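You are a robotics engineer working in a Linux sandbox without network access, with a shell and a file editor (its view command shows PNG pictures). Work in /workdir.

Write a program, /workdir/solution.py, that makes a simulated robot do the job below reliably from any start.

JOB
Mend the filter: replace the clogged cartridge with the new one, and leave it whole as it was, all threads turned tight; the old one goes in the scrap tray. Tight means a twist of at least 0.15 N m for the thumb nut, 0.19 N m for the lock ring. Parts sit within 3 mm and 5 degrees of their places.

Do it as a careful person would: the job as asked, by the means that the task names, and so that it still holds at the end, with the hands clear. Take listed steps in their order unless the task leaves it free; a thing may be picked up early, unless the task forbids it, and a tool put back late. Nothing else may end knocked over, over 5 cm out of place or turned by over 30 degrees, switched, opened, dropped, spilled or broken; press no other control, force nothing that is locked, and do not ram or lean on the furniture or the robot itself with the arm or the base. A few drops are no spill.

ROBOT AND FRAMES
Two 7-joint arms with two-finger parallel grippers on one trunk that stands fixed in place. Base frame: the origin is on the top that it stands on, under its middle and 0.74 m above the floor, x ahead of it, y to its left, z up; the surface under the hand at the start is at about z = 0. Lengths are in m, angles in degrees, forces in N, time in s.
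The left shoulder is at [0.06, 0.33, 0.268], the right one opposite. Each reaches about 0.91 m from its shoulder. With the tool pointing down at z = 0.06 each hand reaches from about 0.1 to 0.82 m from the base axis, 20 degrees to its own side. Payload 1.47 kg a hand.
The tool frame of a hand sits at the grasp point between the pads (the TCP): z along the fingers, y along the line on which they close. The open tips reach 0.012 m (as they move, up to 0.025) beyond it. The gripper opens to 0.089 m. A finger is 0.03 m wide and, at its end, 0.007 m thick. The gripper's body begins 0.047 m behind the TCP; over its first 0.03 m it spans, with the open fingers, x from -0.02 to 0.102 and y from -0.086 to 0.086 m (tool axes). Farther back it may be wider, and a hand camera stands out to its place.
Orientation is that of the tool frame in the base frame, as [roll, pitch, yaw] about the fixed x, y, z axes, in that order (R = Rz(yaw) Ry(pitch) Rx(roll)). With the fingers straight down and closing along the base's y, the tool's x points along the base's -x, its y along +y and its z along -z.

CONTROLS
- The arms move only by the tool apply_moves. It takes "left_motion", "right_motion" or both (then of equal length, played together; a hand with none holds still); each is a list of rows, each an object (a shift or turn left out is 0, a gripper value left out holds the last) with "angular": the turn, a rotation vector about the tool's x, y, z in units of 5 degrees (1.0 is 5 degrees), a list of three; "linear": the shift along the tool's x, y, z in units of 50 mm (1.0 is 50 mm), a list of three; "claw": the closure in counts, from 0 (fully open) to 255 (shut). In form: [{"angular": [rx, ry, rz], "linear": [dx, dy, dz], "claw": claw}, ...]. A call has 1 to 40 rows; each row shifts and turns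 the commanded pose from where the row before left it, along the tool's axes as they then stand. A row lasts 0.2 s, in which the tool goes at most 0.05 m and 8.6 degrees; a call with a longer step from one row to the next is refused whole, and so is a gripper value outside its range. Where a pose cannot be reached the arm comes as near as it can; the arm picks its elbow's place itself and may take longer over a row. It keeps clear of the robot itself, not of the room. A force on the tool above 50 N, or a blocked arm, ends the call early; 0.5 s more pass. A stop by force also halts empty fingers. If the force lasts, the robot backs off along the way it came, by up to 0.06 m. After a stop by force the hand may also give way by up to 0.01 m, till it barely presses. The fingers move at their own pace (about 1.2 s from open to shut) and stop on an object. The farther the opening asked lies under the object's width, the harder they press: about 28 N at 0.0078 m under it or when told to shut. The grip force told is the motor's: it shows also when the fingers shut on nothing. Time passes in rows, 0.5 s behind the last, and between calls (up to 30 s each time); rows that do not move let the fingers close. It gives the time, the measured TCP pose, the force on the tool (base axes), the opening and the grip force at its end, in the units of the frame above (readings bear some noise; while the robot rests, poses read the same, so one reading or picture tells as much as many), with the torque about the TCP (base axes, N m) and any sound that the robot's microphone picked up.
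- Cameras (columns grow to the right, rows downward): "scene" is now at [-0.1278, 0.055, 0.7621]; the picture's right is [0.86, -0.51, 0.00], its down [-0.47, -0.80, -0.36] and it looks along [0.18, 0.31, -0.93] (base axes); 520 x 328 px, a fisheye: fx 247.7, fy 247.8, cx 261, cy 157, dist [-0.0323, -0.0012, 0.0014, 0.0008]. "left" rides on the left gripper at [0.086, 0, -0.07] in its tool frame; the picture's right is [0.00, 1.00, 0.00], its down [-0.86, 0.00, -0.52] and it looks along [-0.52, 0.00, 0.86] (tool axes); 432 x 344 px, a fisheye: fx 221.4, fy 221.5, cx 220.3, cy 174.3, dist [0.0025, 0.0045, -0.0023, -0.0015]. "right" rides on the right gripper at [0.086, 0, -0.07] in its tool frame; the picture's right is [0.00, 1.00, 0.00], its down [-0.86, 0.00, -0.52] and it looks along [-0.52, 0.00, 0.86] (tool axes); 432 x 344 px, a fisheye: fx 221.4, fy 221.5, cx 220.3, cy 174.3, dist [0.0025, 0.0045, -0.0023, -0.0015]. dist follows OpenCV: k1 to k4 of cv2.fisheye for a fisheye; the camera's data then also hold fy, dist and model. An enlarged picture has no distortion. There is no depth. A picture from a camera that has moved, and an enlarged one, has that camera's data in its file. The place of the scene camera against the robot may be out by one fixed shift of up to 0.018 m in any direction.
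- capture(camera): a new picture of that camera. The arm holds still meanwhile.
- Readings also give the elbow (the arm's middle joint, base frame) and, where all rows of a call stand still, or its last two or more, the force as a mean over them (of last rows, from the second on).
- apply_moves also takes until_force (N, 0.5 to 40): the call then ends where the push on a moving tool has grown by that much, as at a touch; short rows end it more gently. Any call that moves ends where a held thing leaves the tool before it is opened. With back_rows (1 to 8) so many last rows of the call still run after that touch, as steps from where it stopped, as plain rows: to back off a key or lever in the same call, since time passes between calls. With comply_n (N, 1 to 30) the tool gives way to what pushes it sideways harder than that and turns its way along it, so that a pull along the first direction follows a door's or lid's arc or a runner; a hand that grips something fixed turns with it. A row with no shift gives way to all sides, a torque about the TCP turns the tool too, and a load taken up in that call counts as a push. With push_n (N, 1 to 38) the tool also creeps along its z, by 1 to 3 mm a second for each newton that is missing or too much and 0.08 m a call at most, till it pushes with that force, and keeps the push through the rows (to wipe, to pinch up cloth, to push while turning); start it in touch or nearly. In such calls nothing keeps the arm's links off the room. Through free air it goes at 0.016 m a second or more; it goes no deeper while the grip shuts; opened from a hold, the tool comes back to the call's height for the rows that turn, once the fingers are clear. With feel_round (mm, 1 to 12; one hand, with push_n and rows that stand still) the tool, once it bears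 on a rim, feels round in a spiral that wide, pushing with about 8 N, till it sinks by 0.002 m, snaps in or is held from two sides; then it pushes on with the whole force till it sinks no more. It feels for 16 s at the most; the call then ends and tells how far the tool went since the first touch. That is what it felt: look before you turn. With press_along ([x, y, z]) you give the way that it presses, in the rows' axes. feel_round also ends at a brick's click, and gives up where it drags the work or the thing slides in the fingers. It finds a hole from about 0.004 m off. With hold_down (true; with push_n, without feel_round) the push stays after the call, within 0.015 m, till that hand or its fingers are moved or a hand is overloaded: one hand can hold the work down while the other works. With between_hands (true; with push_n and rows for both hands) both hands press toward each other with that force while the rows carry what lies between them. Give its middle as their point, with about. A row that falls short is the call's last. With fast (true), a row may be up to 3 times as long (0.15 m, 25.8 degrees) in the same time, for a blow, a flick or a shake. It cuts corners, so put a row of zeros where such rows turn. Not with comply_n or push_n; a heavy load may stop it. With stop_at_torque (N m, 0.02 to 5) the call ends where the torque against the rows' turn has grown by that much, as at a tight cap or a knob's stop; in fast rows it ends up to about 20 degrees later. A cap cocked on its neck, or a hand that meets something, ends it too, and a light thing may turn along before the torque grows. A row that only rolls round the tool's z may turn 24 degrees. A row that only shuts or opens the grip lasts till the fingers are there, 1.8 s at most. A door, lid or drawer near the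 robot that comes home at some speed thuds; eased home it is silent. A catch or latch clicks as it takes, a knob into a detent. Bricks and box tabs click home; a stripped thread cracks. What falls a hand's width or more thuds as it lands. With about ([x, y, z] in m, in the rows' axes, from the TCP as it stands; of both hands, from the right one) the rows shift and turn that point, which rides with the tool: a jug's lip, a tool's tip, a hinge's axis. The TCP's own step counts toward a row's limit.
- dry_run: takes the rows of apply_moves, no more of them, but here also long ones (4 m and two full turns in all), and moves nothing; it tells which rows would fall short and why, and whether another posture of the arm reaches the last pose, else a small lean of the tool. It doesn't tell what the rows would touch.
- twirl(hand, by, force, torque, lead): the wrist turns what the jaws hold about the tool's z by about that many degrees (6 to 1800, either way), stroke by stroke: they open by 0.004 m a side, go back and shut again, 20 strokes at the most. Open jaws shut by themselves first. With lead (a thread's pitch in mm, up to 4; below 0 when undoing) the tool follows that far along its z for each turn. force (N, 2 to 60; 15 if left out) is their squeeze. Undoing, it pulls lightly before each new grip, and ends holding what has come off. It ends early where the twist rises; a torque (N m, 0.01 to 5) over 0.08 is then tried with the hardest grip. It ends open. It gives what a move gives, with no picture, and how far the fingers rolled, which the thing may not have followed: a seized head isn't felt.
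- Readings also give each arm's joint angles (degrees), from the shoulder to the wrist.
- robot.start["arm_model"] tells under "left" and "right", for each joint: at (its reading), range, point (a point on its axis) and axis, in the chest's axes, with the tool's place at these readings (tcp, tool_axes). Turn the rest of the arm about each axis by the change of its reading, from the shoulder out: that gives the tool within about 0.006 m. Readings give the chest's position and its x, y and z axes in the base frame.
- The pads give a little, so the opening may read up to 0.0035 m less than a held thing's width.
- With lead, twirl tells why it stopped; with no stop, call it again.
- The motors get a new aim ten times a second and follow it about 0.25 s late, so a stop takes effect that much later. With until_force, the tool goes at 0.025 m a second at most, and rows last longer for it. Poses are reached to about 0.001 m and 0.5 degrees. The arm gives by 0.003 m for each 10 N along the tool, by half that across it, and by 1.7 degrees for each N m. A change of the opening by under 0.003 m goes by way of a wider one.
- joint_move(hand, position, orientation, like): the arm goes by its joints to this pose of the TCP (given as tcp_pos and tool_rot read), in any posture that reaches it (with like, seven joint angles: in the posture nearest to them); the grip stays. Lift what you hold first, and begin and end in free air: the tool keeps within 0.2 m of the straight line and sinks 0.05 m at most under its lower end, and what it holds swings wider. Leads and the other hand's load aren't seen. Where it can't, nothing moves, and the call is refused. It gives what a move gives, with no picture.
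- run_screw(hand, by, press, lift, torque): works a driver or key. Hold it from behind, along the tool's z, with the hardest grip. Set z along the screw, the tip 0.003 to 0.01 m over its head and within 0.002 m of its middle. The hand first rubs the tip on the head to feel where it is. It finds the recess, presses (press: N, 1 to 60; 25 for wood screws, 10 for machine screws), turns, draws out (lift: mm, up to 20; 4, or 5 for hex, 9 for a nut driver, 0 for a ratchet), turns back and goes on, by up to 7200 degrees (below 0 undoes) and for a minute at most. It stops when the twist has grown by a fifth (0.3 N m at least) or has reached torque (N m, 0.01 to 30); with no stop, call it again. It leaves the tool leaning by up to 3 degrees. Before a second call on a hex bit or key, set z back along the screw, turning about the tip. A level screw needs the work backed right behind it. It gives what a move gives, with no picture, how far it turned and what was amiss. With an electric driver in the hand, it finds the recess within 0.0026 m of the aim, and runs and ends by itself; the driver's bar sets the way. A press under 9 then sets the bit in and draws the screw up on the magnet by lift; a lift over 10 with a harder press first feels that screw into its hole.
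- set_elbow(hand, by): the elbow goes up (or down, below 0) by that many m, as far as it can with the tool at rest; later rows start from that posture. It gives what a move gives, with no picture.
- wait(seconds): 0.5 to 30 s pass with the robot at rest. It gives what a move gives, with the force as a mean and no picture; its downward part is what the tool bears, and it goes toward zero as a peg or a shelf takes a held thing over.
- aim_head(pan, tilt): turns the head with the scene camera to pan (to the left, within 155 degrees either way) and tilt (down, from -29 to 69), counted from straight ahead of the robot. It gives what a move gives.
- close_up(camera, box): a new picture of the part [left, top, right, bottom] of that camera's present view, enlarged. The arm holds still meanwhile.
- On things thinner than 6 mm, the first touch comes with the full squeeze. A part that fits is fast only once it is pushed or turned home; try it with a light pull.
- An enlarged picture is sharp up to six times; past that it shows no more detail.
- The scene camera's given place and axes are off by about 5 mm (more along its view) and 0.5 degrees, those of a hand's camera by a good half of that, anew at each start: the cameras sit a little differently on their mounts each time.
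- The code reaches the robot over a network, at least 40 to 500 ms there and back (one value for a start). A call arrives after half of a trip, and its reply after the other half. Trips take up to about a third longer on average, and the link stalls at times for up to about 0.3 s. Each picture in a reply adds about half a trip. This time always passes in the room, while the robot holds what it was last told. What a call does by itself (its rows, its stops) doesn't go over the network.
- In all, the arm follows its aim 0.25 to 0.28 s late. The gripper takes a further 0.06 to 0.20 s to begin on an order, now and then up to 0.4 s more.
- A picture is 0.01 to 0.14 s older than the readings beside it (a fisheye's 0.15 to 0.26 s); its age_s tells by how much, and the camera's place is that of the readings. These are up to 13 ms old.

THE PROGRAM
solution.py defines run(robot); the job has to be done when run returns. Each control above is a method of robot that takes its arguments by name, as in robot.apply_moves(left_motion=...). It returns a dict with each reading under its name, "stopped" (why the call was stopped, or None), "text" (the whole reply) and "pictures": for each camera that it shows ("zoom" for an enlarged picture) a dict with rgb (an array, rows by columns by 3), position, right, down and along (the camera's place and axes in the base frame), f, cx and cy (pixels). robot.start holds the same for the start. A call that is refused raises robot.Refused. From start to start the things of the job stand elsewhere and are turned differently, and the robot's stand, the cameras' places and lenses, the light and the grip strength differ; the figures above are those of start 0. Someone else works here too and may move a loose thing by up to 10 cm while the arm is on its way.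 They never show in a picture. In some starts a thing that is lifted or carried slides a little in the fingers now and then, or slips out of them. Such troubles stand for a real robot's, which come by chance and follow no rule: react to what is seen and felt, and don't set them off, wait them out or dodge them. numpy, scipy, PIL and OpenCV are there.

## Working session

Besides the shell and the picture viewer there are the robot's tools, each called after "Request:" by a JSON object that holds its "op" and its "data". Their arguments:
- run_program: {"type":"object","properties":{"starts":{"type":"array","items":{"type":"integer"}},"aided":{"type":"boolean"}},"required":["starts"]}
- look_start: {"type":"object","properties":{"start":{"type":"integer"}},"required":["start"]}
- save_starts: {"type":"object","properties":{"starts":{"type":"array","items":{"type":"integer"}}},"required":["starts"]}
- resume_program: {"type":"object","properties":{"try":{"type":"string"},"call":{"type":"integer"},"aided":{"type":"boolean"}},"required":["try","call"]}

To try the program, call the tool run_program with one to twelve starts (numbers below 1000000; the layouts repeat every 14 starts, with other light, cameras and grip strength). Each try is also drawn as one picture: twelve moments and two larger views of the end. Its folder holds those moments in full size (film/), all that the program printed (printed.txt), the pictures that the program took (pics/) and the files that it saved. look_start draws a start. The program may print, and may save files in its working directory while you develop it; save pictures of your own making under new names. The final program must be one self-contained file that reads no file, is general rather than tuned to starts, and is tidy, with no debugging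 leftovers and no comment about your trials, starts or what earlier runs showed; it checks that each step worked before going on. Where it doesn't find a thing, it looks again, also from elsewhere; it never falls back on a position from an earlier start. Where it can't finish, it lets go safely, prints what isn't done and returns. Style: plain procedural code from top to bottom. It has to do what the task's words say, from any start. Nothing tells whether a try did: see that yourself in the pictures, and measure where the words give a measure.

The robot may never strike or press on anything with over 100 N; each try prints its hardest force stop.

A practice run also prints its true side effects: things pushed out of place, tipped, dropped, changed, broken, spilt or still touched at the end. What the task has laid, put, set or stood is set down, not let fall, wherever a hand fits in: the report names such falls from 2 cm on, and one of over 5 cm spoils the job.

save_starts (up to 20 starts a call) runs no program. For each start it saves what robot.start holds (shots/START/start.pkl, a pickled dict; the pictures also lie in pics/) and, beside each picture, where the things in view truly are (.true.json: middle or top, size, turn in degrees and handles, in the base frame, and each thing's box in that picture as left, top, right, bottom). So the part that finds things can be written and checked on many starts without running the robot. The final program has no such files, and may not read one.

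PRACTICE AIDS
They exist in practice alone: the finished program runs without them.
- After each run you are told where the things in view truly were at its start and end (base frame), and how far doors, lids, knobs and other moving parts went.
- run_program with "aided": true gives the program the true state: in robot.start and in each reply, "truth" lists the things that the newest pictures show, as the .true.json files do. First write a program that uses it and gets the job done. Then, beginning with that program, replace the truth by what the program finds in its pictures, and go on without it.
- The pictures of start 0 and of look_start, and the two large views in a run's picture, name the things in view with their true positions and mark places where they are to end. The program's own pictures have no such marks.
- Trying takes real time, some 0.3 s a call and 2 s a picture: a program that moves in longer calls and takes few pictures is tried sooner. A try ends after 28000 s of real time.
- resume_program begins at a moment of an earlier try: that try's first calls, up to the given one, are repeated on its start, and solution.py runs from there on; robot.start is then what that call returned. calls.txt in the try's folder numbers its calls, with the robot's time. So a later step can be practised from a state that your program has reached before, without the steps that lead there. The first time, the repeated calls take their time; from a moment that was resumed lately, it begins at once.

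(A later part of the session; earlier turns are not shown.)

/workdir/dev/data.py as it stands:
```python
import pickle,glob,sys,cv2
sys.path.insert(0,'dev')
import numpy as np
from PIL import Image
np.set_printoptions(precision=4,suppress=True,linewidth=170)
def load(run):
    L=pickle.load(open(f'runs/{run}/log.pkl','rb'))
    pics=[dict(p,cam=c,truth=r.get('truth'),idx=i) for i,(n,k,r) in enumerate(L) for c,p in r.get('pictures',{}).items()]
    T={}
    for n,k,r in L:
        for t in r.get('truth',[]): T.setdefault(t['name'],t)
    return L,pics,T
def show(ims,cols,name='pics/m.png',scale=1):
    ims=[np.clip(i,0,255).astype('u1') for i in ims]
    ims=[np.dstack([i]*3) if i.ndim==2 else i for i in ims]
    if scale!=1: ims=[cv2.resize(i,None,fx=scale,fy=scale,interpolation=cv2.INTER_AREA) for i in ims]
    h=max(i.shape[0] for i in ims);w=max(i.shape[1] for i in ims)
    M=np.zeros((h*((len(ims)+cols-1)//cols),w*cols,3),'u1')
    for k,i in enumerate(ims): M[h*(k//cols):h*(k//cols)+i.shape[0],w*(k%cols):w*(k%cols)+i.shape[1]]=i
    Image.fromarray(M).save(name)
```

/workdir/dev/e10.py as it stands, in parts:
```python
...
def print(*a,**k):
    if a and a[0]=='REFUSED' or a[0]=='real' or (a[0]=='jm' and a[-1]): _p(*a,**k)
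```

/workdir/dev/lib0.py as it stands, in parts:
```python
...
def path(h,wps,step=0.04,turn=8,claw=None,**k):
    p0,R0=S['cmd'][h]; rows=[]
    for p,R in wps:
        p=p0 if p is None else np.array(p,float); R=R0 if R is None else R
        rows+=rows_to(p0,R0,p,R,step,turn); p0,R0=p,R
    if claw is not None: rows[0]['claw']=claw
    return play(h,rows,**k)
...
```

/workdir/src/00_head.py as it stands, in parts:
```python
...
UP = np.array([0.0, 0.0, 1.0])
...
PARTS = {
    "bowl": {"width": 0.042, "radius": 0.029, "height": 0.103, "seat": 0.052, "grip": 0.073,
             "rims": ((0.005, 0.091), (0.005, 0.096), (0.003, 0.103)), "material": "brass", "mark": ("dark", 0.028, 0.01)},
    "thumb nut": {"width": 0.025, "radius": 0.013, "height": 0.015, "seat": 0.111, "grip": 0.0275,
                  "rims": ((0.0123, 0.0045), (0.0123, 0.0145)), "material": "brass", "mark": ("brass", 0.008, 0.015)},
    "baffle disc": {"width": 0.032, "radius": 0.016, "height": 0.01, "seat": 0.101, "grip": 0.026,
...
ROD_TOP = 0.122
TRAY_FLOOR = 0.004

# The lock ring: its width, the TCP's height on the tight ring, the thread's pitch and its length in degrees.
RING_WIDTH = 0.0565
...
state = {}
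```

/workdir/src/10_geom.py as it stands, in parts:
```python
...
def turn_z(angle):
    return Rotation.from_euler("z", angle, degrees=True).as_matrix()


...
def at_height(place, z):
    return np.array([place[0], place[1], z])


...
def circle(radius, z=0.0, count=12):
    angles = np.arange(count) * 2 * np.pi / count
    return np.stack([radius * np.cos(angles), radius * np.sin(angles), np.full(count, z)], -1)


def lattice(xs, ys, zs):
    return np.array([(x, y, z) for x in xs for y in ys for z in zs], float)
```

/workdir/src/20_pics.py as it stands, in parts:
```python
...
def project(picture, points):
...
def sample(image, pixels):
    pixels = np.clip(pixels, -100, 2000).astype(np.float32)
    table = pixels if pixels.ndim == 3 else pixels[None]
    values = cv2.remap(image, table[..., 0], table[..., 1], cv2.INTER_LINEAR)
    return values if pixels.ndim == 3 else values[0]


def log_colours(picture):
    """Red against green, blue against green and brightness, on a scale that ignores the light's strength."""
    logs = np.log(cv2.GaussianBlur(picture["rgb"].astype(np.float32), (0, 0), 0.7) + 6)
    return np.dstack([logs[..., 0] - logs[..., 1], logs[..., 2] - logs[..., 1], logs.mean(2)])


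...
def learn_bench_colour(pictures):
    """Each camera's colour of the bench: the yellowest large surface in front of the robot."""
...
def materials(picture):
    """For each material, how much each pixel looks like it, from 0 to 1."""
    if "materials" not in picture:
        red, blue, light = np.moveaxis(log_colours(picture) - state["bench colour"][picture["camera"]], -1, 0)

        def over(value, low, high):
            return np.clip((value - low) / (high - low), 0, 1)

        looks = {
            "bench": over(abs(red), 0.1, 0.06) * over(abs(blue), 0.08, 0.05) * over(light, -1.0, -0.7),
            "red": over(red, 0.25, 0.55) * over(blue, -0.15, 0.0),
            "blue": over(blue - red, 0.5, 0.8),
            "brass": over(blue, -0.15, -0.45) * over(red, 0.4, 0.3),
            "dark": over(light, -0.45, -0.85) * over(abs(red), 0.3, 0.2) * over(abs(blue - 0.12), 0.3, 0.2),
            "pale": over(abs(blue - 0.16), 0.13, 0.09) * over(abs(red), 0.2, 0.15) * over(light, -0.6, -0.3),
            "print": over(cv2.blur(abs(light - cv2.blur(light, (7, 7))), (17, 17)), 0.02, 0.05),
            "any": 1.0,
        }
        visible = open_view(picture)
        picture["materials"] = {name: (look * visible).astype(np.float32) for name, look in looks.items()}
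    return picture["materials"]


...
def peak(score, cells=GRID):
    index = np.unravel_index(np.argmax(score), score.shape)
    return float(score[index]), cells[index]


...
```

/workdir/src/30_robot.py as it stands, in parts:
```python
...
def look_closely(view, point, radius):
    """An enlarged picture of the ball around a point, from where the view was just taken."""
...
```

```bash
cd /workdir && df -h . | tail -1 && nproc && python - <<'EOF'
s=open('src/20_pics.py').read()
s=s.replace('''            "dark": over(''','''            "brown": over(blue, -0.05, -0.25) * over(red, 0.1, 0.25),
            "dark": over(''')
s+='''

# ---------------------------------------------------------------- measuring things from near by

def square(place, reach, step):
    ticks = np.arange(-reach, reach + step / 2, step)
    return np.stack(np.meshgrid(ticks, ticks, [0.0], indexing="ij"), -1)[:, :, 0] + place


def match(picture, name, feet):
    """How well an upright part with its foot at each of the places explains the picture, from 0 to 1."""
    part, looks = PARTS[name], materials(picture)
    material, radius, height = part["mark"]
    toward = (picture["position"] - feet) * [1, 1, 0]
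    toward /= np.linalg.norm(toward, axis=-1, keepdims=True) + 1e-9
    rim_radius, rim_height = part["rims"][-1]
    score = np.sqrt(sample(looks[material], project(picture, feet + radius * toward + height * UP))
                    * sample(looks[part["material"]], project(picture, feet + 0.7 * rim_radius * toward + rim_height * UP)))
    score[score < max(0.3, np.sort(score, axis=None)[-8000:][0] - 1e-6)] = 0
    likely = np.argwhere(score > 0)
    blur = max(0.8, 0.0006 * picture["f"] / np.linalg.norm(feet - picture["position"], axis=-1).mean())
    colours = cv2.GaussianBlur(log_colours(picture), (0, 0), blur) * np.float32([1, 1, 0.6])
    normals = circle(1.0, count=32)[:, :2]
    rims = np.vstack([circle(*rim, count=48) for rim in part["rims"]])
    for first in range(0, len(likely), 2000):
        some = tuple(likely[first:first + 2000].T)
        pixels = project(picture, feet[some][:, None] + rims)
        outline = np.take_along_axis(pixels, np.argmax(pixels @ normals.T, axis=1)[..., None], axis=1)
        contrast = np.linalg.norm(sample(colours, outline - 1.5 * blur * normals) - sample(colours, outline + 1.5 * blur * normals), axis=-1)
        inside, outside = (sample(looks[part["material"]], outline + way * 3 * blur * normals).mean(1) for way in (-1, 1))
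        score[some] = np.tanh(contrast / 0.6).mean(1) * np.clip(2 * (inside - outside), 0, 1)
    return score


def measure(view, name, guess, reach=0.006):
    """The exact place of a part that stands near the guess, or None if it is not there."""
    radius, height = PARTS[name]["rims"][0]
    picture = look_closely(view, guess + PARTS[name]["height"] / 2 * UP, max(0.03, 0.6 * PARTS[name]["height"]))
    for reach, step in ((reach, 0.0005), (0.0006, 0.0001)):
        feet = square(guess, reach, step)
        score, guess = peak(match(picture, name, feet), feet)
    return guess if score > 0.4 else None


def spot_screws(picture):
    """Where the screws of the filter's plate appear: light heads with a dark socket."""
    step = 0.00025
    points = square(at_height(state["filter"], SCREW[2]), 0.065, step)
    light = sample(np.log(picture["rgb"][..., 0].astype(np.float32) + 10), project(picture, points))
    radius = np.linalg.norm(square(0, 0.005, step), axis=-1)
    socket, head, plate = (cv2.filter2D(light, -1, kernel / kernel.sum()) for kernel in (
        1.0 * (radius < 0.0013), np.exp(-((radius - 0.0028) / 0.0005) ** 2), np.exp(-((radius - 0.0045) / 0.0004) ** 2)))
    weight = np.maximum(np.minimum(head - socket, 2 * (head - plate)) - 0.8, 0)
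    blobs, count = ndimage.label(weight)
    return [np.average(points[blobs == blob], 0, weight[blobs == blob]) for blob in range(1, count + 1)]


def fit_screws(pictures):
    """The filter's axis and the camera's shift on its mount, from views of the screws from several sides."""
    sights = [(picture, screw) for picture in pictures for screw in spot_screws(picture)
              if abs(np.hypot(*(screw - state["filter"])[:2]) - np.hypot(*SCREW[:2])) < 0.015]
    if len(sights) < 2 * len(pictures):
        return None

    def misses(unknown):
        screws = at_height(unknown / 1000, 0) + lattice([-1, 1], [-1, 1], [1]) * SCREW @ turn_z(unknown[2]).T
        gaps = []
        for picture, seen in sights:
            offsets = project(picture, screws - picture["tool"] @ unknown[3:] / 1000) - project(picture, seen)
            gaps.append(offsets[np.argmin(np.linalg.norm(offsets, axis=1))])
        return np.r_[np.ravel(gaps), unknown[3:] / 10]

    fit = min((least_squares(misses, [*state["filter"][:2] * 1000, yaw, 0, 0, 0], loss="soft_l1") for yaw in range(0, 180, 30)),
              key=lambda result: result.cost)
    if np.percentile(abs(fit.fun), 75) > 2:
        return None
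    return at_height(fit.x / 1000, 0), fit.x[3:] / 1000
'''
open('src/20_pics.py','w').write(s)
s=open('src/00_head.py').read()
s=s.replace("TRAY_FLOOR = 0.004\n","TRAY_FLOOR = 0.004\nSCREW = np.array([0.03825, 0.0332, 0.0075])\n")
open('src/00_head.py','w').write(s)
EOF
cat > dev/t_match.py <<'EOF'
import sys,time; sys.path.insert(0,'dev')
from data import *
for f in sorted(glob.glob('src/[0-4]*.py')): exec(open(f).read())
st=pickle.load(open('shots/2/start.pkl','rb')); state['bench colour']={}
learn_bench_colour([dict(p,camera=c) for c,p in st['pictures'].items()])
N={'bowl':'filter bowl','old cartridge':'clogged cartridge','new cartridge':'cartridge'}
ims=[]
for run,idx,name in [('008',22,'bowl'),('008',30,'thumb nut'),('009',4,'thumb nut'),('009',10,'thumb nut'),('009',20,'baffle disc'),('009',31,'baffle disc'),('009',37,'baffle disc'),('009',46,'old cartridge'),('009',57,'old cartridge'),('009',63,'old cartridge'),('011',2,'new cartridge'),('011',8,'new cartridge'),('012',23,'thumb nut'),('013',22,'bowl'),('008',4,'bowl')]:
    L,P,T=load(run+'_start2'); o=f'{run} {idx} {name:14}'
    r=[r for n,k,r in L[:idx] if 'left_tool_rot' in r][-1]; R=Rotation.from_euler('xyz',r['left_tool_rot'],degrees=True).as_matrix()
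    for i in (idx-1,idx):
        p=[p for p in P if p['idx']==i][0]; p['camera']='left'; p['position']=np.array(p['position'])
        t=[t for t in p['truth'] if t['name']==N.get(name,name)][0]; g=F=at_height(t['centre'],t['foot_top_z'][0]); t0=time.time()
        for reach,step in ([(.12,.002)] if i<idx else [(.006,.0005),(.0006,.0001)]):
            feet=square(g,reach,step); sc=match(p,name,feet); s,g=peak(sc,feet)
        o+=f' | {s:.2f} {((g-F)@R*1000).round(1)[:2]} {time.time()-t0:.2f}'
        if i<idx: o+=f' 2nd {(sc*(np.linalg.norm(feet-g,axis=-1)>.03)).max():.2f}'
    print(o); im=p['rgb'].copy()
    for rim in PARTS[name]['rims']:
        for u in project(p,g+circle(*rim,count=24)): cv2.circle(im,tuple(np.rint(u).astype(int)),1,(0,255,0),-1)
    if name=='bowl':
        u=project(p,g+.097*UP).astype(int); im=cv2.resize(im[u[1]-45:u[1]+45,u[0]-45:u[0]+45],(432,432),interpolation=cv2.INTER_CUBIC)
    ims.append(im)
show(ims,5,scale=.7)
EOF
python dev/t_match.py
```

```text
/dev/vda        252G  1.7G   80G   2% /
2
008 22 bowl           | 0.47 [ 0.3 -2.8] 0.04 2nd 0.00 | 0.57 [-1.2 -2.1] 0.05
008 30 thumb nut      | 0.52 [ 0.3 -2.8] 0.04 2nd 0.02 | 0.78 [ 0.4 -1.9] 0.09
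009 4 thumb nut      | 0.48 [ 0.4 -2.8] 0.02 2nd 0.02 | 0.78 [-0.5 -1.9] 0.05
009 10 thumb nut      | 0.48 [ 0.4 -2.8] 0.02 2nd 0.40 | 0.66 [-0.3 -2. ] 0.05
009 20 baffle disc    | 0.55 [ 0.3 -2.8] 0.03 2nd 0.27 | 0.77 [ 0.  -2.1] 0.04
009 31 baffle disc    | 0.50 [ 0.4 -2.8] 0.03 2nd 0.21 | 0.68 [-0.  -1.5] 0.04
009 37 baffle disc    | 0.61 [ 0.7 -2.7] 0.07 2nd 0.18 | 0.76 [ 0.8 -1.8] 0.04
009 46 old cartridge  | 0.57 [ 0.3 -2.8] 0.02 2nd 0.01 | 0.74 [ 0.1 -2.3] 0.04
009 57 old cartridge  | 0.33 [ 0.3 -2.8] 0.02 2nd 0.00 | 0.61 [-0.2 -1.6] 0.04
009 63 old cartridge  | 0.57 [ 0.3 -2.8] 0.02 2nd 0.00 | 0.77 [ 0.4 -1.9] 0.04
011 2 new cartridge  | 0.58 [ 1.2 -1.6] 0.05 2nd 0.01 | 0.84 [ 0.9 -1.3] 0.06
011 8 new cartridge  | 0.23 [ 5.6 12.1] 0.03 2nd 0.15 | 0.43 [ 1.7 -1.5] 0.04
012 23 thumb nut      | 0.47 [-0. -2.] 0.02 2nd 0.00 | 0.66 [ 0.3 -1.7] 0.04
013 22 bowl           | 0.36 [ 0.3 -2.8] 0.02 2nd 0.00 | 0.42 [-0.5 -2.1] 0.03
008 4 bowl           | 0.38 [ 0.3 -2.8] 0.02 2nd 0.01 | 0.41 [ 0.4 -2.5] 0.03
```

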